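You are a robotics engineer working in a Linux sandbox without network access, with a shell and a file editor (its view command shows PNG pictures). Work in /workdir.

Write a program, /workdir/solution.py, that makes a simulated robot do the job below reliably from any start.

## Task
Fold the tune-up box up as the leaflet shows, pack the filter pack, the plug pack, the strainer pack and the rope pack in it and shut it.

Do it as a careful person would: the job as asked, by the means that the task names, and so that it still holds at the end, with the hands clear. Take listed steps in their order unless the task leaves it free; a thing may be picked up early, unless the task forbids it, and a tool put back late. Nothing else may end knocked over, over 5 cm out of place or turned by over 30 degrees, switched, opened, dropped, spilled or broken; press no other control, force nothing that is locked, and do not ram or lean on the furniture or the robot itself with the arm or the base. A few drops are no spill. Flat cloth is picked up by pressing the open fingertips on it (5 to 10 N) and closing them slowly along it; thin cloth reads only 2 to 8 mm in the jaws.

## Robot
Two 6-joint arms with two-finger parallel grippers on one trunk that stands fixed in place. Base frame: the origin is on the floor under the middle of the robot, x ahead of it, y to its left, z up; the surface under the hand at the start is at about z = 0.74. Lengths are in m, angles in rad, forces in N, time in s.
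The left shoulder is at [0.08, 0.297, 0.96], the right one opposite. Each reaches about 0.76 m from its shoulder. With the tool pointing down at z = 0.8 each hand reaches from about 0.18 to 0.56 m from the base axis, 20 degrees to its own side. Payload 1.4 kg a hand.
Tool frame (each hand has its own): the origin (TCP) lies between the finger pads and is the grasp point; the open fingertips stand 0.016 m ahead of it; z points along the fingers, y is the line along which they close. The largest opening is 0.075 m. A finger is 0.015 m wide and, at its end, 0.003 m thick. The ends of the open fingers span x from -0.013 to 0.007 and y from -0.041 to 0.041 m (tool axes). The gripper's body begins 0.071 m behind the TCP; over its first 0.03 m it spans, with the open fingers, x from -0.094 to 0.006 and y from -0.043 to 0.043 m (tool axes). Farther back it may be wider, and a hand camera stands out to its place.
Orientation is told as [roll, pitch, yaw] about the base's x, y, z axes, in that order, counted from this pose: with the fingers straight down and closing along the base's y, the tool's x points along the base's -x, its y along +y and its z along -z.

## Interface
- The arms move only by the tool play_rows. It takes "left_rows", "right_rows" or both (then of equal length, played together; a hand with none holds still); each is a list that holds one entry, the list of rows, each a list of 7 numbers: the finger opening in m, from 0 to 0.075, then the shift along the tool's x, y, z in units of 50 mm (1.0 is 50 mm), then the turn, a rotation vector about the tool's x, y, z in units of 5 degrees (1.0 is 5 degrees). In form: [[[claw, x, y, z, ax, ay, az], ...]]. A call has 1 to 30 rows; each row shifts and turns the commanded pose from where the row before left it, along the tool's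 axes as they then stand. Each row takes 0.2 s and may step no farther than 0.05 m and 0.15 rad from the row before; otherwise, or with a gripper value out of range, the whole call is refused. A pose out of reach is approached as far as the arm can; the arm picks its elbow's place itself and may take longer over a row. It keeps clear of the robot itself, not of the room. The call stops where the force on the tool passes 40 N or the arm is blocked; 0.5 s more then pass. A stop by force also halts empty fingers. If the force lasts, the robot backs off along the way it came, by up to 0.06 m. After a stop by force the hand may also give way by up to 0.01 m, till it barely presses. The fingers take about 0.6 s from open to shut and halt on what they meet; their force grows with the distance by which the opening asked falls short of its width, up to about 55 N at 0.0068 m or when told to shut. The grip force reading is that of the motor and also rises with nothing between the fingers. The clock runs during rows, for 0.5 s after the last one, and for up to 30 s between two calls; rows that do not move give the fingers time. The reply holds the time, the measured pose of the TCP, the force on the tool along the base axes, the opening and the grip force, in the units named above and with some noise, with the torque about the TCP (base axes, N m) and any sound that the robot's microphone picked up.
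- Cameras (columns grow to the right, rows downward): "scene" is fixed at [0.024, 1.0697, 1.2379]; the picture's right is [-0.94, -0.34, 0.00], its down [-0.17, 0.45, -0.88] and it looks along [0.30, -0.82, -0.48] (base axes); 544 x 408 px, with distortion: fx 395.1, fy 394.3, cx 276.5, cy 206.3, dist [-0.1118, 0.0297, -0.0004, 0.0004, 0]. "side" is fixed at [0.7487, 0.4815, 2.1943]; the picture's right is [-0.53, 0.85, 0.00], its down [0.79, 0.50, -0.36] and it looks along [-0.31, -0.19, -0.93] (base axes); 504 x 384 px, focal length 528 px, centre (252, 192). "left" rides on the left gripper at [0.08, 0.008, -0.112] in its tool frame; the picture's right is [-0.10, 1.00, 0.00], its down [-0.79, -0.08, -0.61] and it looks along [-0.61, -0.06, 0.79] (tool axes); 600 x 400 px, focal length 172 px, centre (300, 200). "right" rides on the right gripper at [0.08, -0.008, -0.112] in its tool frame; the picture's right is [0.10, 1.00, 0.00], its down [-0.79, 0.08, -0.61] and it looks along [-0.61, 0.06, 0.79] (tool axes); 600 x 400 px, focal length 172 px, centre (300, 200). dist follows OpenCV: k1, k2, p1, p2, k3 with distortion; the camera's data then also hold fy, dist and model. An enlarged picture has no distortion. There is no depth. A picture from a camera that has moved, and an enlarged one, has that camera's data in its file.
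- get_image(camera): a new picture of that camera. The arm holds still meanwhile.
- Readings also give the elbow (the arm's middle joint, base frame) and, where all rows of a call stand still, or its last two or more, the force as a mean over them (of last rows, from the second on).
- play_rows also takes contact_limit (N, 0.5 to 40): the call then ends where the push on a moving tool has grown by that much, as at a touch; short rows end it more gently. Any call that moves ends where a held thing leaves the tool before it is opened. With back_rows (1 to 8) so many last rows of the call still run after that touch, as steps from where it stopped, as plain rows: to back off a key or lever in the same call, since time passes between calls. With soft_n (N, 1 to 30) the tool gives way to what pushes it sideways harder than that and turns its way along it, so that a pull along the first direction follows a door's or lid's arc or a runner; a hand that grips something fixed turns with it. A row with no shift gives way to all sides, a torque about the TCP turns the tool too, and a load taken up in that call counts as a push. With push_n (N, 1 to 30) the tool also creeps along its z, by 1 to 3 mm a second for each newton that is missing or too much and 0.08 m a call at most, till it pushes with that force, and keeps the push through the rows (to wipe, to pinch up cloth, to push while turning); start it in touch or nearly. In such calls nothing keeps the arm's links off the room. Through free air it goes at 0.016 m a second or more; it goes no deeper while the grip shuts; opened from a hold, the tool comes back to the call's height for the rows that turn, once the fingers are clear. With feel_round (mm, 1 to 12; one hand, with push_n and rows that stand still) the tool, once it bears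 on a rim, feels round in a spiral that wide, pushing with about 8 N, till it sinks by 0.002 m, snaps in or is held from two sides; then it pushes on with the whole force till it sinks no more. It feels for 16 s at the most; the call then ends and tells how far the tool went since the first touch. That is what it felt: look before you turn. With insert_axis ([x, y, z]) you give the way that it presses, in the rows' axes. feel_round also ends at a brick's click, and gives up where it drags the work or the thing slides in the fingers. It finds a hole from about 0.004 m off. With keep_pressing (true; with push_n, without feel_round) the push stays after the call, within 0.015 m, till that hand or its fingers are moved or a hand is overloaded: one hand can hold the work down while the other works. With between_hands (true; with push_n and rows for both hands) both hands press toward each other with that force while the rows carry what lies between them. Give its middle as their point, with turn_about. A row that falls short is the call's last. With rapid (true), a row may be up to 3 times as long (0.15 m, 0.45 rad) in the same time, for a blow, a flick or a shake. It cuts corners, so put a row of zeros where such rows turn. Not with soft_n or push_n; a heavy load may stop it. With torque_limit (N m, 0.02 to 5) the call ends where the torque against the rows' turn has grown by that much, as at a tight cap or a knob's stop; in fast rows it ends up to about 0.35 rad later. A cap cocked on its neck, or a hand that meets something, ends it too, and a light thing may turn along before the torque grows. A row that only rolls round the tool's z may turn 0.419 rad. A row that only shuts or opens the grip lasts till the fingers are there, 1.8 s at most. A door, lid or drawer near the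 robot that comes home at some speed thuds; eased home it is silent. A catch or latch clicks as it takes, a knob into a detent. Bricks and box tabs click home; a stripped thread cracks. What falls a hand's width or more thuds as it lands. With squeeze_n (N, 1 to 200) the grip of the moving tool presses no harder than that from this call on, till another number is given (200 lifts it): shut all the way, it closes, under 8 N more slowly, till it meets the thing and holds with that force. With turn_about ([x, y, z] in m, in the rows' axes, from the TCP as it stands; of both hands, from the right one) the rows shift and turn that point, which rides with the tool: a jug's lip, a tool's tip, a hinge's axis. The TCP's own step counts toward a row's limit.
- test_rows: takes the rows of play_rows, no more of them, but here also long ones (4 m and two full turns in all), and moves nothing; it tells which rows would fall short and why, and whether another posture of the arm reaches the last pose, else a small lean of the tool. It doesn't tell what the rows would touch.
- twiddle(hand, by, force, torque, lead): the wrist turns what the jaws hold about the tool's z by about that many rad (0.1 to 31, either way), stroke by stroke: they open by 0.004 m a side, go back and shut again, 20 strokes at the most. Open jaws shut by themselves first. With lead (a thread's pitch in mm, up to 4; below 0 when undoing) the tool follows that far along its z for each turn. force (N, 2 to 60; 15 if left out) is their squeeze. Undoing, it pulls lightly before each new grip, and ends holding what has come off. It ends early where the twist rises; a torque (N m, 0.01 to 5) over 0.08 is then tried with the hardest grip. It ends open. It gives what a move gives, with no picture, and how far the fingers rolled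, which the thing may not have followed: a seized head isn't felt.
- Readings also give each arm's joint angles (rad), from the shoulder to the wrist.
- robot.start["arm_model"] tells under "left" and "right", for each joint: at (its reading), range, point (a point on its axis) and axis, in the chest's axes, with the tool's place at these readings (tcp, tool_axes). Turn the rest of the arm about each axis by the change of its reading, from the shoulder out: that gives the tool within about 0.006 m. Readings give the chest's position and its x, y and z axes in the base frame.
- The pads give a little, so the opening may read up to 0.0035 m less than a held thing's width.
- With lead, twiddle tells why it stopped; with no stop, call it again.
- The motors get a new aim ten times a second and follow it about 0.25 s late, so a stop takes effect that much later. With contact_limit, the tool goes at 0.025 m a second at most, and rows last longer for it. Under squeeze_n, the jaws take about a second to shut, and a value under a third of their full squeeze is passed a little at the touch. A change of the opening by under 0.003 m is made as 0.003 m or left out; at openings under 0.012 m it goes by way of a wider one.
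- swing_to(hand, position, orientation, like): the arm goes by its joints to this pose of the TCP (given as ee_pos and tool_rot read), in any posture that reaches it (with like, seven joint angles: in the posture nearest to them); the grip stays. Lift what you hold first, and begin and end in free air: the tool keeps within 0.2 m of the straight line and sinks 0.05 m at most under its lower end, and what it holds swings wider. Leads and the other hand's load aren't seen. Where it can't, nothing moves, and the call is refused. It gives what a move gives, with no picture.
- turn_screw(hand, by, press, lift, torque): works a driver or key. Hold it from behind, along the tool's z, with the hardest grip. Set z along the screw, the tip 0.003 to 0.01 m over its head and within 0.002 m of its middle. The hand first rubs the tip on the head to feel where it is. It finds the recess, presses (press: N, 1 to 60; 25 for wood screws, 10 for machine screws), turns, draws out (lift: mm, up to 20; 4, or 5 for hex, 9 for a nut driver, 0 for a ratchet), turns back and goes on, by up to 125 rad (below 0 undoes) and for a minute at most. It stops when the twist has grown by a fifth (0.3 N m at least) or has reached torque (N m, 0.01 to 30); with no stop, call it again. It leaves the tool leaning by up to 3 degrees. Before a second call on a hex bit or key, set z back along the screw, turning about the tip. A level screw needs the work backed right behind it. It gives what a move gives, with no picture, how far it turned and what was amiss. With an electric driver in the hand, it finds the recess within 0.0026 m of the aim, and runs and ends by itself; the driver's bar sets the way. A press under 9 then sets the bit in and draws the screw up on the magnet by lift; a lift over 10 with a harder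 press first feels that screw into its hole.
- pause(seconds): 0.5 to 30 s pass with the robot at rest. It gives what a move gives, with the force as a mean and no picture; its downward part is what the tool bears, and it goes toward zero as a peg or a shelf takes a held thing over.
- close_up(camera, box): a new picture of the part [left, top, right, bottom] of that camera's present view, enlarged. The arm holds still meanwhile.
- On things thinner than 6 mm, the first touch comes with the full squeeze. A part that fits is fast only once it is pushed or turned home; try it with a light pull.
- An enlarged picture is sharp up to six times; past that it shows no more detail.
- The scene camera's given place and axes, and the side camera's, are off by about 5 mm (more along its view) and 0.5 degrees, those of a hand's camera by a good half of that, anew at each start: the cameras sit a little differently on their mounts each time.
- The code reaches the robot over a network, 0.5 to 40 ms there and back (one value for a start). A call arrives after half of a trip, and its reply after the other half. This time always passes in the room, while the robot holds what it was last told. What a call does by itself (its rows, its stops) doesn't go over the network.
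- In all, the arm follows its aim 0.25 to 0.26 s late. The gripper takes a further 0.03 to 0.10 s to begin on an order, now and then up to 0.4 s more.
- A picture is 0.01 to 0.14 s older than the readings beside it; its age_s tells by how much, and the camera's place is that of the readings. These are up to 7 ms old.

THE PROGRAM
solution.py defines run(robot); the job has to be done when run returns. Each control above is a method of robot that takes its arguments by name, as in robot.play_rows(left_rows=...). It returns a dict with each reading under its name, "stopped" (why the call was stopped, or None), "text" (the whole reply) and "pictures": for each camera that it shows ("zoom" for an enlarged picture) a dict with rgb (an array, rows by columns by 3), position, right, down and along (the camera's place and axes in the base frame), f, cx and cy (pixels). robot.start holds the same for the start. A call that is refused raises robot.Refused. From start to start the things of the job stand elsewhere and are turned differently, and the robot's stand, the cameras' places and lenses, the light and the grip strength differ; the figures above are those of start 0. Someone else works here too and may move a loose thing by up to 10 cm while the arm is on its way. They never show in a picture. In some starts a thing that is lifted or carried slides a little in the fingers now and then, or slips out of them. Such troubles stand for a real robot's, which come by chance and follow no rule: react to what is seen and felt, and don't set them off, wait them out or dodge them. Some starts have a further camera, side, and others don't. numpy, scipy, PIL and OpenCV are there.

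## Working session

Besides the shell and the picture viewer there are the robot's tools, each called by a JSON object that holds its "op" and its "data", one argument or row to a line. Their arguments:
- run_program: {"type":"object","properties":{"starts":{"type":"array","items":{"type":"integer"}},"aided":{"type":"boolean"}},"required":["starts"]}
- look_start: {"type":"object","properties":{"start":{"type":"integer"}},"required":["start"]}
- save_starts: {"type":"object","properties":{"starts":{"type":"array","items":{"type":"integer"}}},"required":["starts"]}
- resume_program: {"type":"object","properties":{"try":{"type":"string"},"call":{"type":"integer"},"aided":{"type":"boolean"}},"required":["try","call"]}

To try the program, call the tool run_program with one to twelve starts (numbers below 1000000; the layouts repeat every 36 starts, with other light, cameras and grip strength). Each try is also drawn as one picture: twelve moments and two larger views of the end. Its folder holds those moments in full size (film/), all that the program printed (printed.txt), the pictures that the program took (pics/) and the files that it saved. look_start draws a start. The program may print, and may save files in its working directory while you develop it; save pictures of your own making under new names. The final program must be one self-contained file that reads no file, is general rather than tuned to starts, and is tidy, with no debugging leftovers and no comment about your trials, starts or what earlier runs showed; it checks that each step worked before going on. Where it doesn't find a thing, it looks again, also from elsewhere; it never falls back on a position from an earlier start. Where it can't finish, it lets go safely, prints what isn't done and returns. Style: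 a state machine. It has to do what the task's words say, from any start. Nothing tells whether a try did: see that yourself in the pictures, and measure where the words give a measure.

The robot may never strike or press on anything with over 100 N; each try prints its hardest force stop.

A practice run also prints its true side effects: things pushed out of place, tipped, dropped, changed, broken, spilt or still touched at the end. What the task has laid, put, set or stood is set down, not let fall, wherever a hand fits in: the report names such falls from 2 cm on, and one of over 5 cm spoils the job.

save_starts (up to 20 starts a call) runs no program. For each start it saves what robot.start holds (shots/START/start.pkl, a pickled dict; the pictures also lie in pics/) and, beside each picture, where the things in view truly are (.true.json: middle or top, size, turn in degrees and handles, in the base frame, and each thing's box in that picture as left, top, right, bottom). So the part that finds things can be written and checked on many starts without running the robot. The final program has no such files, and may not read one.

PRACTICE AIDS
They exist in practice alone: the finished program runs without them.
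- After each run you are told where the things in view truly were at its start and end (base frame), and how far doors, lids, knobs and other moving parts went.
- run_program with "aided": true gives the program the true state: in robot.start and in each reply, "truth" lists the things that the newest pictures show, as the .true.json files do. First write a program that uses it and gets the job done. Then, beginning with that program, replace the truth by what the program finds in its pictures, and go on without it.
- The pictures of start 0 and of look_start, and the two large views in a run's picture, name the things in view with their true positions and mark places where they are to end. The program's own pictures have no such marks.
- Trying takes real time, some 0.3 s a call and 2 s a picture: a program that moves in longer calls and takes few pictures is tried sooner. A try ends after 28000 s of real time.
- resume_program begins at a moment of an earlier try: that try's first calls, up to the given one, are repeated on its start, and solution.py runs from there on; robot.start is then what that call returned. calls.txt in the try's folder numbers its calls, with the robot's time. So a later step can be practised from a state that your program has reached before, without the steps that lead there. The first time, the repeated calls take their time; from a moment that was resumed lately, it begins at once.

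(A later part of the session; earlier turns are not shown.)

```bash
cd /workdir; cat src/d_see.py src/e_rig.py src/f_plan.py
```

```text
from c_box import *


# ---------------------------------------------------------------- seeing

def card_likeness(rgb):
    """0 to 1 for each pixel: how much its colour is that of brown card, whatever the shade."""
    c = cv2.GaussianBlur(rgb.astype(np.float32), (0, 0), 0.7) + 2
    warmth = np.log(c[..., 0] / c[..., 2])
    tint = np.log(c[..., 0] / c[..., 1]) - 0.42 * warmth
    return (np.clip((warmth - 0.25) / 0.2, 0, 1) * np.clip((1.25 - warmth) / 0.15, 0, 1)
            * np.clip((0.18 - abs(tint)) / 0.06, 0, 1) * np.clip((c[..., 0] - 25) / 20, 0, 1))


def sample(image, pixels):
    p = np.asarray(pixels, np.float32)
    return cv2.remap(image, p[..., 0], p[..., 1], cv2.INTER_LINEAR, borderMode=cv2.BORDER_REPLICATE)


def silhouette(view, parts):
    """Mask of the convex pieces (base frame) in a picture."""
    mask = np.zeros(view.size[::-1], np.uint8)
    for part in parts:
        depth = apply(inv(view.pose), part)[:, 2] - 25
        ahead, behind = depth > 0, depth <= 0
        if not ahead.any():
            continue
        s = (depth[ahead, None] / (depth[ahead, None] - depth[None, behind]))[..., None]
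        cuts = (part[ahead, None] * (1 - s) + part[None, behind] * s).reshape(-1, 3)
        pixels = np.clip(view.project(np.vstack([part[ahead], cuts])), -2e4, 2e4)
        cv2.fillConvexPoly(mask, cv2.convexHull(np.round(pixels).astype(np.int32)), 1)
    return mask


def build_edge_samples():
    """Points along the panels' outlines, with panel number, direction along and direction outward."""
    rows = []
    for i, (_, _, _, outline) in enumerate(PANELS.values()):
        after = np.roll(outline, -1, 0)
        turn = np.sign(np.sum(outline[:, 0] * after[:, 1] - outline[:, 1] * after[:, 0]))
        for a, b in zip(outline, after):
            length = np.linalg.norm(b - a)
            count, t = int(length / 6), (b - a) / length
            rows += [[i, *(a + (k + 0.5) / count * (b - a)), CARD / 2, *t, 0, turn * t[1], -turn * t[0], 0]
                     for k in range(count)]
    rows = np.array(rows)
    return rows[:, 0].astype(int), rows[:, 1:4], rows[:, 4:7], rows[:, 7:]


EDGE_PANEL, EDGE_POINT, EDGE_ALONG, EDGE_OUT = build_edge_samples()


def panel_slabs(frames):
    return [apply(frames[name], np.vstack([np.c_[outline, np.full(len(outline), z)] for z in (0, CARD)]))
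            for name, (_, _, _, outline) in PANELS.items()]


def outline_in(view, frames):
    """The points of the box's outer contour: panel numbers, places, pixels and outward directions."""
    stack = np.array([frames[name] for name in PANELS])[EDGE_PANEL]
    R = stack[:, :3, :3]
    middle = np.einsum("nij,nj->ni", R, EDGE_POINT) + stack[:, :3, 3]
    along, out = np.einsum("nij,nj->ni", R, EDGE_ALONG), np.einsum("nij,nj->ni", R, EDGE_OUT)
    across = np.cross(middle - view.pose[:3, 3], along)
    across *= np.sign(np.sum(across * out, 1))[:, None] / (np.linalg.norm(across, axis=1)[:, None] + 1e-9)
    points = middle + R[:, :, 2] * (CARD / 2 * np.sign(np.sum(across * R[:, :, 2], 1)))[:, None]
    pixels = view.project(points)
    tangent = view.project(points + along) - pixels
    normal = np.c_[tangent[:, 1], -tangent[:, 0]] / (np.linalg.norm(tangent, axis=1)[:, None] + 1e-9)
    normal *= np.sign(np.sum((view.project(points + across) - pixels) * normal, 1))[:, None]
    box = silhouette(view, panel_slabs(frames)).astype(np.float32)
    beyond = sample(box, pixels[:, None] + np.array([2.5, 4.0])[None, :, None] * normal[:, None]).max(1)
    keep = view.holds(pixels, 4) & (apply(inv(view.pose), points)[:, 2] > 40) & (beyond < 0.3)
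    return EDGE_PANEL[keep], points[keep], pixels[keep], normal[keep]


def find_card_edges(view, pixels, normals, reach, hidden):
    """Offsets along the normals to where the card ends, and whether such an edge was found."""
    s = np.arange(-np.ceil(reach.max()) - 4, np.ceil(reach.max()) + 4.01, 0.5)
    line = pixels[:, None] + s[None, :, None] * normals[:, None]
    step = ndimage.correlate1d(sample(view.card, line), np.r_[np.ones(6), 0, -np.ones(6)] / 6, mode="nearest")
    slope = -ndimage.gaussian_filter1d(sample(view.warm, line), 1.5, order=1)
    usable = (step > 0.45) & (abs(s) <= reach[:, None]) & (sample(hidden, line) < 0.1) & view.holds(line, 2)
    score = np.where(usable, slope, 0) * np.exp(-0.5 * (s / reach[:, None]) ** 2)
    i, n = np.clip(score.argmax(1), 1, len(s) - 2), np.arange(len(pixels))
    a, b, c = slope[n, i - 1], slope[n, i], slope[n, i + 1]
    return s[i] + 0.5 * np.clip(0.5 * (a - c) / (a - 2 * b + c - 1e-9), -1, 1), score[n, i] > 0.6


class Estimate:
    """Kalman filter over the errors of arms and cameras, the box's place and its crease angles."""

    SLACK = np.array([1.6] * 3 + [0.3] * 3)

    def __init__(self):
        spreads = {"place": [1.0, 1.0, 0.2], "creases": [0.2] * len(CREASES)}
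        for hand in HANDS:
            spreads[hand, "arm"] = [3.0] * 6 + [12.0] * 3 + [2.0] * 15 + [3.0] * 3
            spreads[hand, "mount"] = [3.5] * 3 + [0.35] * 3
            spreads[hand, "slack"] = list(self.SLACK)
        for camera in ("scene", "side"):
            spreads[camera] = [8.0, 8.0, 12.0] + [0.7] * 3
        ends = np.cumsum([len(s) for s in spreads.values()])
        self.part = {key: np.arange(end - len(s), end) for (key, s), end in zip(spreads.items(), ends)}
        self.P = np.diag(np.concatenate(list(spreads.values())) ** 2)
        self.x = np.zeros(ends[-1])
        self.last_joints = {}

    def loosen(self, index, spread, value=None):
        """Forgets what was known about some of the state."""
        self.P[index, :] = self.P[:, index] = 0
        self.P[index, index] = np.square(spread)
        if value is not None:
            self.x[index] = value

    def blur(self, index, spread):
        """Adds to the uncertainty of some of the state."""
        self.P[index, index] += np.square(spread)

    def crease_index(self, name):
        return self.part["creases"][CREASES.index(name)]

    def box(self, x=None):
        return planar(*(self.x if x is None else x)[self.part["place"]], TABLE_Z)

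    def angles(self, x=None):
        return dict(zip(CREASES, (self.x if x is None else x)[self.part["creases"]]))

    def frames(self, x=None):
        box = self.box(x)
        return {name: box @ F for name, F in panel_frames(self.angles(x)).items()}

    @staticmethod
    def nudge(d):
        return frame(from_rotvec(d[3:]), d[:3])

    def tool_at(self, hand, q, x=None):
        x = self.x if x is None else x
        return true_pose(hand, q, x[self.part[hand, "arm"]]) @ self.nudge(x[self.part[hand, "slack"]])

    def tool(self, hand, read, x=None):
        """Where the TCP truly is when it reads as given."""
        return self.tool_at(hand, posture(hand, read)[0], x)

    def reading(self, hand, true):
        """What the TCP has to read to be truly at a pose."""
        read = true
        for _ in range(4):
            read = read @ inv(self.tool(hand, read)) @ true
        return read

    def camera(self, view, x=None):
        x = self.x if x is None else x
        if view.name not in HANDS:
            return view.given @ self.nudge(x[self.part[view.name]])
        mount = camera_mount(view.name)
        return self.tool(view.name, view.given @ inv(mount), x) @ mount @ self.nudge(x[self.part[view.name, "mount"]])

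    def arm_moved(self, hand, read):
        """The play in the joints is the less known the farther the arm has gone since its last picture."""
        q = posture(hand, read)[0]
        kept = math.exp(-np.abs(q - self.last_joints.get(hand, q)).max() / 20)
        index = self.part[hand, "slack"]
        self.x[index] *= kept
        self.P[index, :] *= kept
        self.P[:, index] *= kept
        self.P[index, index] += (1 - kept ** 2) * self.SLACK ** 2
        self.last_joints[hand] = q

    def _jacobian(self, view, x, panels, points, normals):
        """How far each contour point moves along its normal, per unit of each state variable."""
        pose, eps = self.camera(view, x), 0.01
        J = np.zeros((len(points), len(x)))
        pixels = view.project(points, pose)
        keys = [(view.name, k) for k in ("arm", "mount", "slack")] if view.name in HANDS else [view.name]
        for j in np.concatenate([self.part[k] for k in keys]):
            moved = self.camera(view, x + eps * (np.arange(len(x)) == j))
            J[:, j] = np.sum((view.project(points, moved) - pixels) * normals, 1) / eps
        back = np.array([inv(F) for F in self.frames(x).values()])
        for j in np.concatenate([self.part["place"], self.part["creases"]]):
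            change = (np.array(list(self.frames(x + eps * (np.arange(len(x)) == j)).values())) @ back)[panels]
            moved = np.einsum("nij,nj->ni", change[:, :3, :3], points) + change[:, :3, 3]
            J[:, j] = np.sum((view.project(moved, pose) - pixels) * normals, 1) / eps
        return J

    def _solve(self, x, J, offsets, weights):
        """One Kalman update, linearised at x."""
        information = np.linalg.inv(self.P) + J.T @ (J * weights[:, None])
        P = np.linalg.inv(information)
        return self.x + P @ (J.T @ (weights * (offsets + J @ (x - self.x)))), P

    def fit(self, views, least=0.55):
        """Takes in the box's contour from pictures; returns the share of it that was found in place."""
        x, P = self.x.copy(), self.P
        for widest in (30, 20, 12, 8, 5, 3, 2.5):
            J, offsets, found, reach = [], [], [], []
            for view in views:
                view.pose = self.camera(view, x)
                panels, points, pixels, normals = outline_in(view, self.frames(x))
                clear = sample(view.hidden, pixels[:, None])[:, 0] < 0.1 if len(pixels) else np.zeros(0, bool)
                if clear.sum() < 5:
                    continue
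                J.append(self._jacobian(view, x, panels[clear], points[clear], normals[clear]))
                reach.append(np.clip(3 * np.sqrt(np.sum(J[-1] @ self.P * J[-1], 1)), 2.5, widest))
                edges = find_card_edges(view, pixels[clear], normals[clear], reach[-1], view.hidden)
                offsets.append(edges[0])
                found.append(edges[1])
            if not J:
                return 0.0
            J, offsets, found, reach = (np.concatenate(a) for a in (J, offsets, found, reach))
            start, rest = x, offsets
            for scale in (1.0, 0.5, 0.25, 0.15):
                weights = found / (1 + (rest / np.maximum(scale * reach, 0.7)) ** 2) ** 2
                x, P = self._solve(start, J, offsets, weights)
                rest = offsets - J @ (x - start)
        share = float(np.mean(found & (abs(rest) < 1.2)))
        if share >= least and found.sum() >= 20:
            self.x, self.P = x, P
        for view in views:
            view.pose = self.camera(view)
        return share

    def fit_fingertips(self, view, gap):
        """Ties a hand camera to its fingers, from a close picture of the open fingertips over card."""
        hand = view.name
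        index = self.part[hand, "mount"]
        tips = np.array([(6.3, s * (gap / 2 + 1.3), 15.3) for s in (-1, 1)])

        def predict(d):
            return view.project(tips, camera_mount(hand) @ self.nudge(d)).ravel()

        seen, scale = [], view.f[0] / 172
        for u, v in predict(self.x[index]).reshape(2, 2):
            left, top = int(u - 14 * scale), int(v - 14 * scale)
            if left < 0 or top < 0:
                return False
            red = cv2.GaussianBlur(view.rgb[top:int(v + 14 * scale), left:int(u + 14 * scale), 0], (0, 0), 1.0)
            labels, _ = ndimage.label(red < 0.5 * (np.percentile(red, 3) + np.percentile(red, 65)))
            bottom = labels[-1][labels[-1] > 0]
            if not bottom.size:
                return False
            rows, columns = np.nonzero(labels == np.bincount(bottom).argmax())
            near = rows <= rows.min() + 0.8 * scale
            if rows.min() == 0 or np.ptp(columns[near]) > 5 * scale:
                return False
            seen += [left + columns[near].mean(), top + rows.min() - 0.5]
        J = np.zeros((4, len(self.x)))
        base = predict(self.x[index])
        J[:, index] = np.column_stack([(predict(self.x[index] + 0.01 * e) - base) / 0.01 for e in np.eye(6)])
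        self.x, self.P = self._solve(self.x, J, np.array(seen) - base, np.full(4, 1 / (0.25 * scale) ** 2))
        return True
from d_see import *


# ---------------------------------------------------------------- hands and eyes together

def other(hand):
    return HANDS[hand == "left"]


class Rig:
    """Moves the hands in true coordinates and keeps the estimate up to date."""

    def __init__(self, robot):
        self.hands = Hands(robot)
        self.estimate = Estimate()

    def where(self, hand):
        return self.estimate.tool(hand, self.hands.pose(hand))

    def aimed(self, hand):
        return self.estimate.tool(hand, self.hands.told[hand])

    def pushing(self, hand, T, force, point):
        """The aim at which the soft joints, held back at a pose, make a point of the tool exert a force."""
        q = posture(hand, self.estimate.reading(hand, T))[0]
        return self.estimate.tool_at(hand, q + joint_give(hand, q, point) @ force)

    def move(self, paths, **options):
        readings = {h: [self.estimate.reading(h, T) for T in path] for h, path in paths.items()}
        if any(posture(h, T)[1] < 1 for h, path in readings.items() for T in path):
            raise Trouble("a pose is out of the arm's reach")
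        return self.hands.move(readings, **options)

    def go(self, hand, *poses, grip=None, **options):
        return self.move({hand: poses}, grips=None if grip is None else {hand: grip}, **options)

    def rebase(self, hand):
        """Takes the pose of a free hand as its command, which pushing lets drift."""
        self.hands.told[hand] = self.hands.pose(hand)

    def home_in(self, hand, T, within=1.2, **options):
        """Brings a free hand to a pose, making up for what the soft joints fall short."""
        self.go(hand, T, **{"speed": 80.0, "settle": 1, **options})
        for _ in range(3):
            if np.linalg.norm(apply(self.where(hand), TIP * Z) - apply(T, TIP * Z)) < within:
                break
            self.rebase(hand)
            self.go(hand, T, settle=1)

    def swing(self, hand, T):
        return self.hands.swing(hand, self.estimate.reading(hand, T))

    def robot_parts(self, without_camera_of=None):
        parts = [cuboid((-110, 130), (-410, 410), (835, 905)), rod((0, 0, 300), (0, 0, 840), 75)]
        for hand in HANDS:
            T = self.where(hand)
            own = gripper_parts(hand, self.hands.gap(hand))
            parts += [apply(T, p) for p in (own[:-2] if hand == without_camera_of else own)] + arm_parts(hand, T)
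        return parts

    def prepare(self, camera, picture):
        view = View(camera, picture)
        if camera in HANDS:
            self.estimate.arm_moved(camera, view.given @ inv(camera_mount(camera)))
        view.pose = self.estimate.camera(view)
        view.card = card_likeness(view.rgb)
        view.warm = view.rgb[..., 0].astype(np.float32) - view.rgb[..., 2]
        grow = 2 * int(np.clip(view.f[0] / 130, 5, 14)) + 1
        view.hidden = cv2.dilate(silhouette(view, self.robot_parts(camera)),
                                 np.ones((grow, grow), np.uint8)).astype(np.float32)
        return view

    def view(self, camera, around=None):
        """A new picture; enlarged to hold the given points, if any."""
        if around is None:
            return self.prepare(camera, self.hands.picture(camera))
        whole = View(camera, self.hands.robot.start["pictures"][camera])
        pose = self.estimate.camera(whole) if camera not in HANDS else self.where(camera) @ camera_mount(camera)
        pixels = whole.project(around, pose)
        low = np.clip(pixels.min(0), 0, np.array(whole.size) - 40)
        high = np.clip(pixels.max(0), low + 39, whole.size)
        return self.prepare(camera, self.hands.picture(camera, [*low, *high]))
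from e_rig import *


# ---------------------------------------------------------------- keeping clear

TRUNK = (shift(0, 0, 893), np.array([172.0, 410.0, 50.0]))
FIXED_BALLS = np.array([(60, 300, 978, 60), (60, -300, 978, 60)] + [(-47, 0, z, 27) for z in range(950, 1400, 40)], float)


def panel_block(name, F):
    outline = PANELS[name][3]
    low, high = outline.min(0), outline.max(0)
    return F @ shift(*(low + high) / 2, CARD / 2), np.array([*(high - low) / 2, CARD / 2])


class Blocks:
    """Named cuboids, each a frame at its middle with half its size."""

    def __init__(self, blocks):
        self.names = list(blocks)
        self.back = np.array([inv(F) for F, _ in blocks.values()])
        self.half = np.array([half for _, half in blocks.values()])

    def gaps(self, balls):
        """The least distance of each cuboid from the balls."""
        local = balls[:, :3] @ self.back[:, :3, :3].transpose(0, 2, 1) + self.back[:, None, :3, 3]
        out = np.abs(local) - self.half[:, None]
        away = np.linalg.norm(np.maximum(out, 0), axis=2) + np.minimum(out.max(2), 0)
        return (away - balls[:, 3]).min(1)


def ball_gap(a, b):
    return (distance.cdist(a[:, :3], b[:, :3]) - a[:, 3:] - b[:, 3]).min()


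def coarse_balls(hand, T, gap):
    return np.vstack([arm_balls(T, posture(hand, T)[2]), finger_balls(T, gap)[::5]])


class Room(Rig):
    """Knows what stands where, and finds ways for the arms."""

    def __init__(self, robot):
        super().__init__(robot)
        self.things = {}
        self.random = np.random.default_rng(0)

    def blocks(self, angles=None):
        box = self.estimate.box()
        frames = panel_frames({**self.estimate.angles(), **(angles or {})})
        return Blocks({**{name: panel_block(name, box @ F) for name, F in frames.items()}, **self.things})

    def joint_room(self, hand, T):
        """How far a true pose is from the arm's limits and from the robot's own body."""
        _, margin, joints = posture(hand, self.estimate.reading(hand, T))
        balls = arm_balls(T, joints)
        return min(margin, Blocks({"trunk": TRUNK}).gaps(balls)[0], ball_gap(balls, FIXED_BALLS))

    def room(self, hand, T, gap, blocks, touched=()):
        """The least distance from the things in the room; the fingers may touch those named."""
        body, fingers = arm_balls(T, posture(hand, T)[2]), finger_balls(T, gap)
        free = [name not in touched for name in blocks.names]
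        gaps = [blocks.gaps(body).min(), blocks.gaps(fingers)[free].min(initial=99.0),
                (body[:, 2] - body[:, 3]).min() - TABLE_Z]
        if "table" not in touched:
            gaps.append((fingers[:, 2] - fingers[:, 3]).min() - TABLE_Z)
        return min(gaps)

    def _way_checker(self, hand, ends, gap, load):
        blocks = self.blocks()
        partner = np.vstack([coarse_balls(other(hand), self.where(other(hand)), self.hands.gap(other(hand))),
                             FIXED_BALLS])
        trunk = Blocks({"trunk": TRUNK})

        def rooms(q):
            T = self.estimate.tool_at(hand, q)
            _, margin, joints = posture(hand, true_pose(hand, q))
            balls = np.vstack([arm_balls(T, joints), finger_balls(T, gap)[::5]])
            free = self.room(hand, T, gap, blocks)
            if load is not None:
                carried = np.c_[apply(T, load[:, :3]), load[:, 3]]
                free = min(free, blocks.gaps(carried).min(), (carried[:, 2] - carried[:, 3]).min() - TABLE_Z)
                balls = np.vstack([balls, carried])
            return np.array([margin, trunk.gaps(balls)[0], ball_gap(balls, partner), free])

        wanted = np.array([6.0, 10.0, 22.0, 25.0])
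        at_ends = [(q, rooms(q) - 0.5) for q in ends]

        def is_free(q):
            needed = np.min([wanted] + [r + 0.8 * max(0.0, np.abs(q - end).max() - 2) for end, r in at_ends], axis=0)
            return bool(np.all(rooms(q) >= needed))
        return is_free

    def _find_way(self, start, goal, is_free):
        """Joint waypoints from two random trees that grow toward each other."""
        def steps(a, b):
            return np.linspace(a, b, 2 + int(np.abs(b - a).max() / 2.5))[1:]

        def is_clear(a, b):
            return all(is_free(q) for q in self.random.permutation(steps(a, b)))

        def grow(tree, target):
            branch = min(tree, key=lambda nodes: np.linalg.norm(nodes[-1] - target))
            reached = list(itertools.takewhile(is_free, steps(branch[-1], target)))
            if not reached:
                return None
            tree += [branch + [q] for q in reached[::-1][::6]]
            return branch + [reached[-1]]

        if is_clear(start, goal):
            return [start, goal]
        trees = [[start]], [[goal]]
        for i in range(600):
            spread = np.array([25, 25, 25, 25, 25, 40]) * self.random.uniform(0.2, 1.5)
            target = start + self.random.uniform() * (goal - start) + spread * self.random.normal(size=6)
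            first = grow(trees[i % 2], np.clip(target, JOINT_LOW, JOINT_HIGH))
            second = first and grow(trees[1 - i % 2], first[-1])
            if second and np.allclose(first[-1], second[-1]):
                way = (first + second[-2::-1])[::1 - 2 * (i % 2)]
                for _ in range(25):
                    a, b = sorted(self.random.integers(len(way) - 1, size=2))
                    p, q = (way[k] + self.random.uniform() * (way[k + 1] - way[k]) for k in (a, b))
                    if a < b and is_clear(p, q):
                        way = way[:a + 1] + [p, q] + way[b + 1:]
                return way
        raise Trouble("no free way for the arm")

    def travel(self, hand, T, grip=None, load=None, speed=200.0):
        """Goes to a true pose round everything known; a load is given as balls in the tool frame."""
        self.rebase(hand)
        start = posture(hand, self.hands.told[hand])[0]
        goal, margin, _ = posture(hand, self.estimate.reading(hand, T))
        if margin < 1:
            raise Trouble("a pose is out of the arm's reach")
        gap = max(self.hands.gap(hand), grip or 0.0)
        way = self._find_way(start, goal, self._way_checker(hand, (start, goal), gap, load))
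        along = np.r_[0, np.cumsum([np.abs(b - a).max() + 1e-6 for a, b in zip(way, way[1:])])]
        marks = np.linspace(0, along[-1], 2 + int(along[-1] / 4.5))[1:]
        joints = np.column_stack([np.interp(marks, along, column) for column in np.transpose(way)])
        stopped = self.hands.go(hand, *[true_pose(hand, q) for q in joints], grip=grip, speed=speed, turn=40, settle=1)
        if stopped:
            raise Trouble("the arm was stopped on its way: " + stopped)
```

```bash
cd /workdir; cat src/g_fold.py
```

```text
from f_plan import *


# ---------------------------------------------------------------- folding

TIP_POINT = np.array([1.0, 0.0, TIP])
TIP_CORNERS = cuboid((-6, 6), (-3, 3), (0,))
EVERYTHING = ("table", *PANELS)
FLAT = 6.0
HOVER = 6.0
EAR_PEAK = 148.0
FORK_ANGLE = 85.0


def leaning(tilt, toward, camera):
    """Tool orientation that leans from the vertical toward one heading, with the camera toward another."""
    return rot(rot(Z, toward) @ Y, tilt) @ aim(-Z, rot(Z, camera) @ X)


def leanings(tilts):
    return [(tilt, leaning(tilt, toward, camera)) for tilt in tilts for camera in range(0, 360, 30)
            for toward in (range(0, 360, 45) if tilt else (0,))]


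def outward_of(crease):
    """The way from a crease to its panel's free edge, in the flat blank."""
    return np.cross(Z, PANELS[crease][2])


def width_of(crease):
    _, point, _, outline = PANELS[crease]
    return 58.3 if crease == "ridge" else ((outline - point[:2]) @ outward_of(crease)[:2]).max()


def spot_on(crease, along, out):
    """A point of the flat blank's underside, so far along a crease and out from it."""
    _, point, axis, _ = PANELS[crease]
    return (point + along * np.abs(axis) + out * outward_of(crease)) * (1, 1, 0)


class Straddle:
    """Open fingers astride a crease: the inner one stands on the flat card, the outer one beyond the free edge."""

    def __init__(self, estimate, hand, crease, along, side, pitch):
        self.estimate, self.hand, self.crease = estimate, hand, crease
        self.along, self.side, self.pitch = along, side, pitch
        self.place()

    def place(self):
        """Lays out the inner fingertip's spot, as far from the crease as the opening allows."""
        parent, _, axis, _ = PANELS[self.crease]
        F = self.estimate.frames()[parent]
        angles = self.estimate.angles()
        self.angle = angles[self.crease] + angles["inner"] * (self.crease == "ridge")
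        self.width, self.top_roll = width_of(self.crease), 53.0 if self.crease == "ridge" else 42.0
        spare = 4.5 if self.angle < FLAT else 6.0
        self.inset = min(0.85 * self.width, OPEN - spare - self.width * cosd(0.88 * self.angle))
        self.point = apply(F, spot_on(self.crease, self.along, -self.inset) + CARD * Z)
        self.axis, self.out = F[:3, :3] @ axis, F[:3, :3] @ outward_of(self.crease)
        self.upright = aim(-Z, self.side * self.axis) @ rot(Y, self.pitch)

    def inner_tip(self, gap):
        x = np.interp(self.pitch, (-5, 5), (-5, 7))
        return np.array([x, -np.sign(self.upright[:, 1] @ self.out) * gap / 2, TIP])

    def pose(self, roll, gap=OPEN, height=0.0):
        return tip_pose(rot(self.axis, roll) @ self.upright, self.point + height * Z, self.inner_tip(gap))

    def stand_at(self, T, gap):
        """Takes over the spot where the inner fingertip really stands."""
        point = apply(T, self.inner_tip(gap))
        self.inset -= (point - self.point) @ self.out
        self.point = point

    def stuck_gap(self, roll):
        """The opening at a roll, while the free edge keeps its place on the outer pad."""
        across = self.width * sind(self.angle) - CARD + self.inset * sind(roll)
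        return self.inset * cosd(roll) + math.sqrt(self.width ** 2 - across ** 2)


class Folder(Room):
    # -- choosing postures

    def ease(self, hand, poses, gap, touched, blocks, enough=15.0):
        """How comfortably a hand passes through poses; below zero it can't."""
        least = enough
        for T, around in zip(poses, blocks if isinstance(blocks, list) else itertools.repeat(blocks)):
            if posture(hand, T)[1] < -3:
                return -99.0
            least = min(least, self.joint_room(hand, T) - 5, self.room(hand, T, gap, around, touched))
            if least < 0:
                return -99.0
        return least

    def best(self, rated, what):
        score, choice = max(rated, key=lambda option: option[0], default=(-99.0, None))
        self.note(f"best {what}: {score:.1f}")
        if score < -50:
            raise Trouble("no room to " + what)
        return choice

    def low_panels(self):
        """The table and the panels that lie on it."""
        return ["table"] + [name for name, slab in zip(PANELS, panel_slabs(self.estimate.frames()))
                            if slab[:, 2].max() < TABLE_Z + 14]

    def floor_holds(self, hand, spots, blocks):
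        """Ways to hold the floor down with closed fingers, each as (ease, cost, pose)."""
        box, low, holds = self.estimate.box(), self.low_panels(), []
        for (cost, spot), (tilt, R) in itertools.product(spots, leanings((0, 15, 28))):
            if R[1, 2] * side_of(hand) < 0.01:
                T = tip_pose(R, apply(box, (*spot, CARD)), TIP_POINT)
                holds.append((self.ease(hand, [T], 0, low, blocks), cost + 0.12 * tilt, T))
        return holds

    def plan_together(self, hand, jobs, holds, what):
        """Picks a hold for the other hand and, for each job, one of its ways (ease, cost, balls, details)."""
        jobs = [[way for way in ways if way[0] >= 0] for ways in jobs]
        rated = []
        for ease, cost, T in sorted((hold for hold in holds if hold[0] >= 0), key=lambda hold: hold[1] - hold[0])[:60]:
            holder = coarse_balls(other(hand), T, 0)
            picks = []
            for ways in jobs:
                rooms = [min(ease, way[0], ball_gap(way[2], holder) - 9) for way in ways]
                picks.append(max(((room - way[1] if room >= 0 else -99.0, way[3]) for room, way in zip(rooms, ways)),
                                 key=lambda pick: pick[0], default=(-99.0, None)))
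            rated.append((min(score for score, _ in picks) - cost, (T, [details for _, details in picks])))
        return self.best(rated, what)

    def way_through(self, hand, poses, gaps, touched, blocks, cost, details):
        ease = self.ease(hand, poses, max(gaps), touched, blocks)
        balls = np.vstack([coarse_balls(hand, T, gap) for T, gap in zip(poses, gaps)]) if ease >= 0 else None
        return ease, cost, balls, details

    # -- holding the blank down

    def press(self, hand, R, point, force, **options):
        """Turns the tool about the point where it touches, and presses down there."""
        T = tip_pose(R, apply(self.where(hand), point), point)
        return self.go(hand, self.pushing(hand, T, -force * Z, point), **{"speed": 60.0, "settle": 1, **options})

    def bear_down(self, hand, T, force, point=TIP_POINT, within=1.5):
        """Sets a point of the fingers down at a pose, feels the touch and presses."""
        self.home_in(hand, shift(0, 0, HOVER) @ T, within=within)
        free = self.hands.force(hand)[2]
        for depth in (3, 6, 9):
            self.go(hand, shift(0, 0, -depth) @ T, speed=25, settle=1)
            if self.hands.force(hand)[2] > 4.5 + max(free, 0):
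                break
        else:
            raise Trouble("the fingers found nothing to press on")
        self.note(f"#touched {depth}", hand)
        self.press(hand, T[:3, :3], point, force + 0.3 * (force - self.hands.force(hand)[2]))
        self.note("#pressed", hand)

    def hold_down(self, hand, T):
        self.travel(hand, shift(0, 0, 60) @ T, grip=0)
        self.bear_down(hand, T, 17, within=4)
        self.note("hold", hand)

    def lift_off(self, hand, height=60.0, gap=None):
        """Stops pressing, opens if asked to, and rises from where the hand really is."""
        T = shift(0, 0, 3) @ self.where(hand)
        self.go(hand, T, speed=120, settle=1)
        if gap is not None:
            self.hands.set_grip(hand, gap, squeeze_n=200)
        self.go(hand, shift(0, 0, height) @ T, speed=120)
        self.rebase(hand)

    # -- folding a panel up with one hand

    def plan_straddle(self, creases, hands):
        blocks, rated = self.blocks(), []
        for crease, hand, side, pitch in itertools.product(creases, hands, (-1, 1), (-20, -10, 0, 10, 20)):
            middle, span = (237, 25) if "wing" in crease else (0, 20 if crease == "ridge" else 50)
            for along in (middle - span, middle, middle + span):
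                p = Straddle(self.estimate, hand, crease, along, side, pitch)
                poses = [p.pose(-3, height=40), p.pose(-3, height=-8), p.pose(p.top_roll + 3, 62), p.pose(37, 13)]
                rated.append((self.ease(hand, poses, OPEN, EVERYTHING, blocks, 25) - 0.25 * abs(pitch)
                              - 0.02 * abs(along - middle), p))
        return self.best(rated, "fold the " + " or ".join(creases))

    def roll_through(self, p, stages, force, grip=None, **options):
        """Takes the hand through (roll, opening) stages while its inner fingertip keeps pressing."""
        p.stand_at(self.where(p.hand), self.hands.gap(p.hand))
        aims = [self.pushing(p.hand, p.pose(roll, gap), -force * Z, p.inner_tip(gap)) for roll, gap in stages]
        self.go(p.hand, *aims, grip=grip or [gap for _, gap in stages], speed=45, turn=20, **options)
        self.note(f"#roll {stages[-1][0]} inset {p.inset:.1f}", p.hand)

    def prise(self, p):
        """Stands the outer finger on the table, squeezes the edge of a flat panel and rolls it up a little."""
        hand, roll, outer_tip = p.hand, -3.0, p.inner_tip(-OPEN)
        self.bear_down(hand, p.pose(roll), 23, outer_tip)
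        for _ in range(6):
            torque = np.dot(self.hands.reply[hand + "_wrist_torque"], p.axis)
            self.note(f"#level {roll:.1f} lever {1000 * torque / self.hands.force(hand)[2]:.0f}", hand)
            if 1000 * torque < 28 * self.hands.force(hand)[2]:
                break
            roll += 0.8
            self.press(hand, p.pose(roll)[:3, :3], outer_tip * (1, 0.5, 1), 23)
        self.go(hand, grip=50, settle=3, squeeze_n=16)
        self.note("#shut", hand)
        if self.hands.gap(hand) > 55:
            self.roll_up(p, ((7, 20), (32, p.top_roll)), 22)

    def lever(self, p):
        """Takes a low panel by its edge."""
        self.bear_down(p.hand, p.pose(0), 18, p.inner_tip(OPEN))
        self.roll_through(p, [(0, p.stuck_gap(0))], 18, grip=34, settle=3, squeeze_n=9)
        self.roll_up(p, ((10, 20), (30, 40)), 17)

    def roll_up(self, p, legs, force):
        """Rolls a panel up by its edge, which sticks to the outer finger."""
        for rolls in legs:
            p.stand_at(self.where(p.hand), self.hands.gap(p.hand))
            self.roll_through(p, [(roll, p.stuck_gap(roll) - 1.5) for roll in rolls], force, grip=34, squeeze_n=9)
        self.hands.pause(5)
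        self.note("held", p.hand)
        self.roll_through(p, [(legs[-1][-1] - 5, min(OPEN, self.hands.gap(p.hand) + 12)), (14, OPEN)], 8, squeeze_n=200)

    def clamp(self, p):
        """Bends a raised panel far over with the outer finger."""
        roll = 35.0
        self.bear_down(p.hand, p.pose(0), 16, p.inner_tip(OPEN))
        parallel = p.inset * cosd(roll) + 5
        self.roll_through(p, [(0, 66), (9, 54), (18, 0.5 * (54 + parallel))], 16, squeeze_n=14)
        self.roll_through(p, [(roll, parallel)], 15)
        self.roll_through(p, [(roll, 13)], 15)
        self.hands.pause(10)
        self.note("held", p.hand)
        self.roll_through(p, [(roll, 40), (12, 68)], 8, squeeze_n=200)

    def fold_up(self, crease, least, hands=HANDS):
        """Bends a panel over, again and again, until it stays at the least angle."""
        p = self.plan_straddle([crease], hands)
        self.make_way(other(p.hand), coarse_balls(p.hand, p.pose(20), OPEN))
        self.travel(p.hand, p.pose(0, height=max(45, p.width * sind(p.angle) + 12)), grip=OPEN)
        for _ in range(8):
            self.look(p.hand)
            p.place()
            if p.angle >= least:
                return
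            (self.prise if p.angle < FLAT else self.lever if p.angle < 39 else self.clamp)(p)
            self.go(p.hand, p.pose(5, height=30), p.pose(0, height=70), grip=OPEN, speed=100, settle=1, squeeze_n=200)
            self.rebase(p.hand)
            self.disturbed(crease)
        raise Trouble(f"the {crease} does not stay up")

    # -- moving the blank

    def drag(self, hand, crease, goal):
        """Takes a raised side wall by its faces and slides the blank to a new place."""
        box, blocks, rated = self.estimate.box(), self.blocks(), []
        for along, side, pitch in itertools.product((-40, 0, 40), (-1, 1), (-20, 0, 20)):
            point = apply(panel_frames(self.estimate.angles())[crease], spot_on(crease, along, 25) + CARD / 2 * Z)
            grasp = tip_pose(aim(-Z, side * Y) @ rot(Y, pitch), point, TIP_POINT)
            ease = min(self.ease(hand, [box @ grasp], 30, EVERYTHING, blocks),
                       *(self.joint_room(hand, blend(box, goal, s) @ grasp) - 5 for s in (0.5, 1)))
            rated.append((ease - 0.1 * abs(pitch) if ease >= 0 else -99, grasp))
        grasp = self.best(rated, "take hold of the blank")
        self.travel(hand, shift(0, 0, 45) @ box @ grasp, grip=36)
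        self.home_in(hand, box @ grasp, within=2)
        self.hands.set_grip(hand, 0, squeeze_n=25)
        self.note("gripped", hand)
        self.go(hand, *[blend(box, goal, s) @ grasp for s in np.linspace(0, 1, 6)[1:]], speed=90, turn=20, settle=2)
        self.note("dragged", hand)
        arrived = self.where(hand) @ inv(grasp)
        self.estimate.x[self.estimate.part["place"]] = *arrived[:2, 3], heading(arrived[:, 0])
        self.lift_off(hand, gap=30)
        self.disturbed(crease)

    # -- turning the ears in

    def touching(self, R, angles, panel, spot):
        """The pose in which the closed fingers touch a panel's outer face at a spot, or else its free edge."""
        F = self.estimate.box() @ panel_frames({**self.estimate.angles(), **angles})[panel]
        normal = -F[:3, 2]
        T = tip_pose(R, apply(F, spot) - normal * (TIP_CORNERS @ R.T @ normal).min(), TIP_POINT)
        away = normal if normal[2] > 0.5 else unit(normal * (1, 1, 0))
        slab = Blocks({panel: panel_block(panel, F)})
        balls = finger_balls(T, 0)
        step = 0.0
        while (depth := -slab.gaps(balls + np.r_[step * away, 0])[0]) > 0.5:
            step += depth
        return shift(step * away) @ T

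    def ear_pose(self, ear, R, angle):
        side = PANELS[ear][0]
        spot = spot_on(ear, np.sign(PANELS[side][1][0]) * 120, 45)
        return self.touching(R, {ear: angle, side: FORK_ANGLE}, ear, spot)

    def fork_poses(self, side, end):
        """Poses in which the fingers stand on the floor at one end of a side wall, with the wall between them."""
        _, point, axis, _ = PANELS[side]
        for along, camera, pitch in itertools.product((36, 48, 60), (-1, 1), (-32, -22, -12, 0, 12, 22, 32)):
            R = rot(axis, FORK_ANGLE - 90) @ aim(-Z, camera * Y) @ rot(Y, pitch)
            tip = (np.interp(pitch, (-5, 5), (-5, 7)), 0, TIP)
            yield 0.1 * abs(pitch), self.estimate.box() @ tip_pose(R, (point[0], end * along, CARD), tip)

    def ear_ways(self, hand, ear):
        """Tool orientations to push an ear with."""
        side, angles, ways = PANELS[ear][0], (-20, 0, 35, 70, 110, EAR_PEAK), []
        blocks = [self.blocks({ear: max(a, 0), side: FORK_ANGLE}) for a in angles]
        touched = [ear, *self.low_panels()]
        for tilt, R in leanings((0, 14, 26)):
            if posture(hand, self.ear_pose(ear, R, 90))[1] > 5:
                poses = [self.ear_pose(ear, R, a) for a in angles]
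                ways.append(self.way_through(hand, poses, [0] * len(poses), touched, blocks, 0.1 * tilt, R))
        return ways

    def fork(self, hand, T):
        """Keeps a side wall upright between the fingers and presses the blank down."""
        self.travel(hand, shift(0, 0, 72) @ T, grip=36)
        self.go(hand, shift(0, 0, 20) @ T, shift(0, 0, HOVER) @ T, grip=[36, 24], speed=70)
        self.hands.set_grip(hand, 5)
        self.bear_down(hand, T, 17, within=4)
        self.note("fork", hand)

    def push_ear(self, hand, ear, R, peak):
        first = self.estimate.angles()[ear] - 22
        poses = [self.ear_pose(ear, R, a) for a in np.linspace(first, peak, 9)]
        self.travel(hand, shift(0, 0, 50) @ poses[0], grip=0)
        self.go(hand, *poses, speed=70, settle=1)
        self.note("peak", hand)
        self.hands.pause(8)
        back = [self.ear_pose(ear, R, a) for a in np.linspace(peak, 60, 4)[1:]]
        self.go(hand, *back, shift(0, 0, 50) @ back[-1], speed=100)

    def turn_back_ear(self, ear):
        """The right hand keeps the side wall from tipping in, which would jam the ear on the card below."""
        side, touched = PANELS[ear][0], [PANELS[ear][0], *self.low_panels()]
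        blocks = self.blocks({ear: EAR_PEAK, side: FORK_ANGLE})
        holds = [(self.ease("right", [T, shift(0, 0, 50) @ T], 30, touched, blocks), cost, T)
                 for cost, T in self.fork_poses(side, -1)]
        hold, (R,) = self.plan_together("left", [self.ear_ways("left", ear)], holds, "turn the " + ear + " in")
        self.make_way("left", coarse_balls("right", hold, 36))
        self.fork("right", hold)
        self.push_ear("left", ear, R, EAR_PEAK)
        self.lift_off("right", 70, gap=30)
        self.disturbed(ear)

    def turn_front_ears(self, ears):
        """The back ears now prop the side walls, so the left hand only holds the floor."""
        spots = [(0.04 * abs(u) + 0.04 * (60 - v), (u, v)) for u in (-35, 0, 35) for v in (20, 50)]
        holds = self.floor_holds("left", spots, self.blocks({ear: 140 for ear in ears}))
        hold, turns = self.plan_together("right", [self.ear_ways("right", ear) for ear in ears], holds,
                                         "turn the front ears in")
        self.make_way("right", coarse_balls("left", hold, 0))
        self.hold_down("left", hold)
        for ear, R in zip(ears, turns):
            self.push_ear("right", ear, R, EAR_PEAK)
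            self.disturbed(ear)
        self.lift_off("left", 70)

    def make_way(self, hand, balls):
        """Takes a hand to its own side if it is near where the other one is going."""
        mine = coarse_balls(hand, self.where(hand), self.hands.gap(hand))
        if min(ball_gap(mine, balls), ball_gap(mine, balls + (0, 0, 70, 0))) < 35:
            self.travel(hand, frame(TOOL_DOWN, (300, 260 * side_of(hand), 900)))

    # -- rolling the front wall over

    def front_path(self, pitch):
        """Stages (pose, opening, inward push) in which the outer finger raises the front wall and the inner one
        then wraps the inner wall round the ears."""
        def stage(w, z, lean, gap, push):
            R = rot(X, lean) @ aim(-Z, -X) @ rot(Y, pitch)
            return self.estimate.box() @ tip_pose(R, (-10, w - 86.6, z), (1, -gap / 2, TIP)), gap, push

        def raised(angle, radius):
            return -radius * cosd(angle) - 1.5 * sind(angle), 1.5 + radius * sind(angle) - 1.5 * cosd(angle)

        rising = [stage(-72, 30, 35, OPEN, 0), stage(-72, 5, 35, OPEN, 0), stage(-59, 5, 35, OPEN, 1)]
        rising += [stage(*raised(a, r), 37, OPEN, f) for a, r, f in
                   ((22, 55, 1.5), (40, 51, 2), (58, 48, 2.5), (75, 47, 3.5), (91, 46, 5))]
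        wrapping = [stage(-1.5, z, lean, gap, 4) for z, lean, gap in
                    ((48, 39, 48), (48, 20, 47), (46, 0, 47), (36, 0, 43), (27, 0, 35), (19, 0, 24), (16, 0, 10))]
        return rising, wrapping

    def push_along(self, hand, stages, **options):
        inward = self.estimate.box()[:3, 1]
        aims = [self.pushing(hand, T, push * inward, (1, -gap / 2, TIP)) for T, gap, push in stages]
        self.go(hand, *aims, grip=[gap for _, gap, _ in stages], settle=1, **options)

    def plan_front(self):
        touched = ["front", "ridge", "inner", "near front ear", "far front ear", *self.low_panels()]
        blocks, ways = self.blocks({"front": 90, "ridge": 45, "inner": 45}), []
        for pitch in (-20, -10, 0, 10, 20):
            poses, gaps, _ = zip(*sum(self.front_path(pitch), []))
            ways.append(self.way_through("right", poses, gaps, touched, blocks, 0.2 * abs(pitch), pitch))
        spots = [(0.04 * abs(u), (u, v)) for u in (-30, 0, 30) for v in (35, 55)]
        return self.plan_together("right", [ways], self.floor_holds("left", spots, blocks), "roll the front wall over")
```

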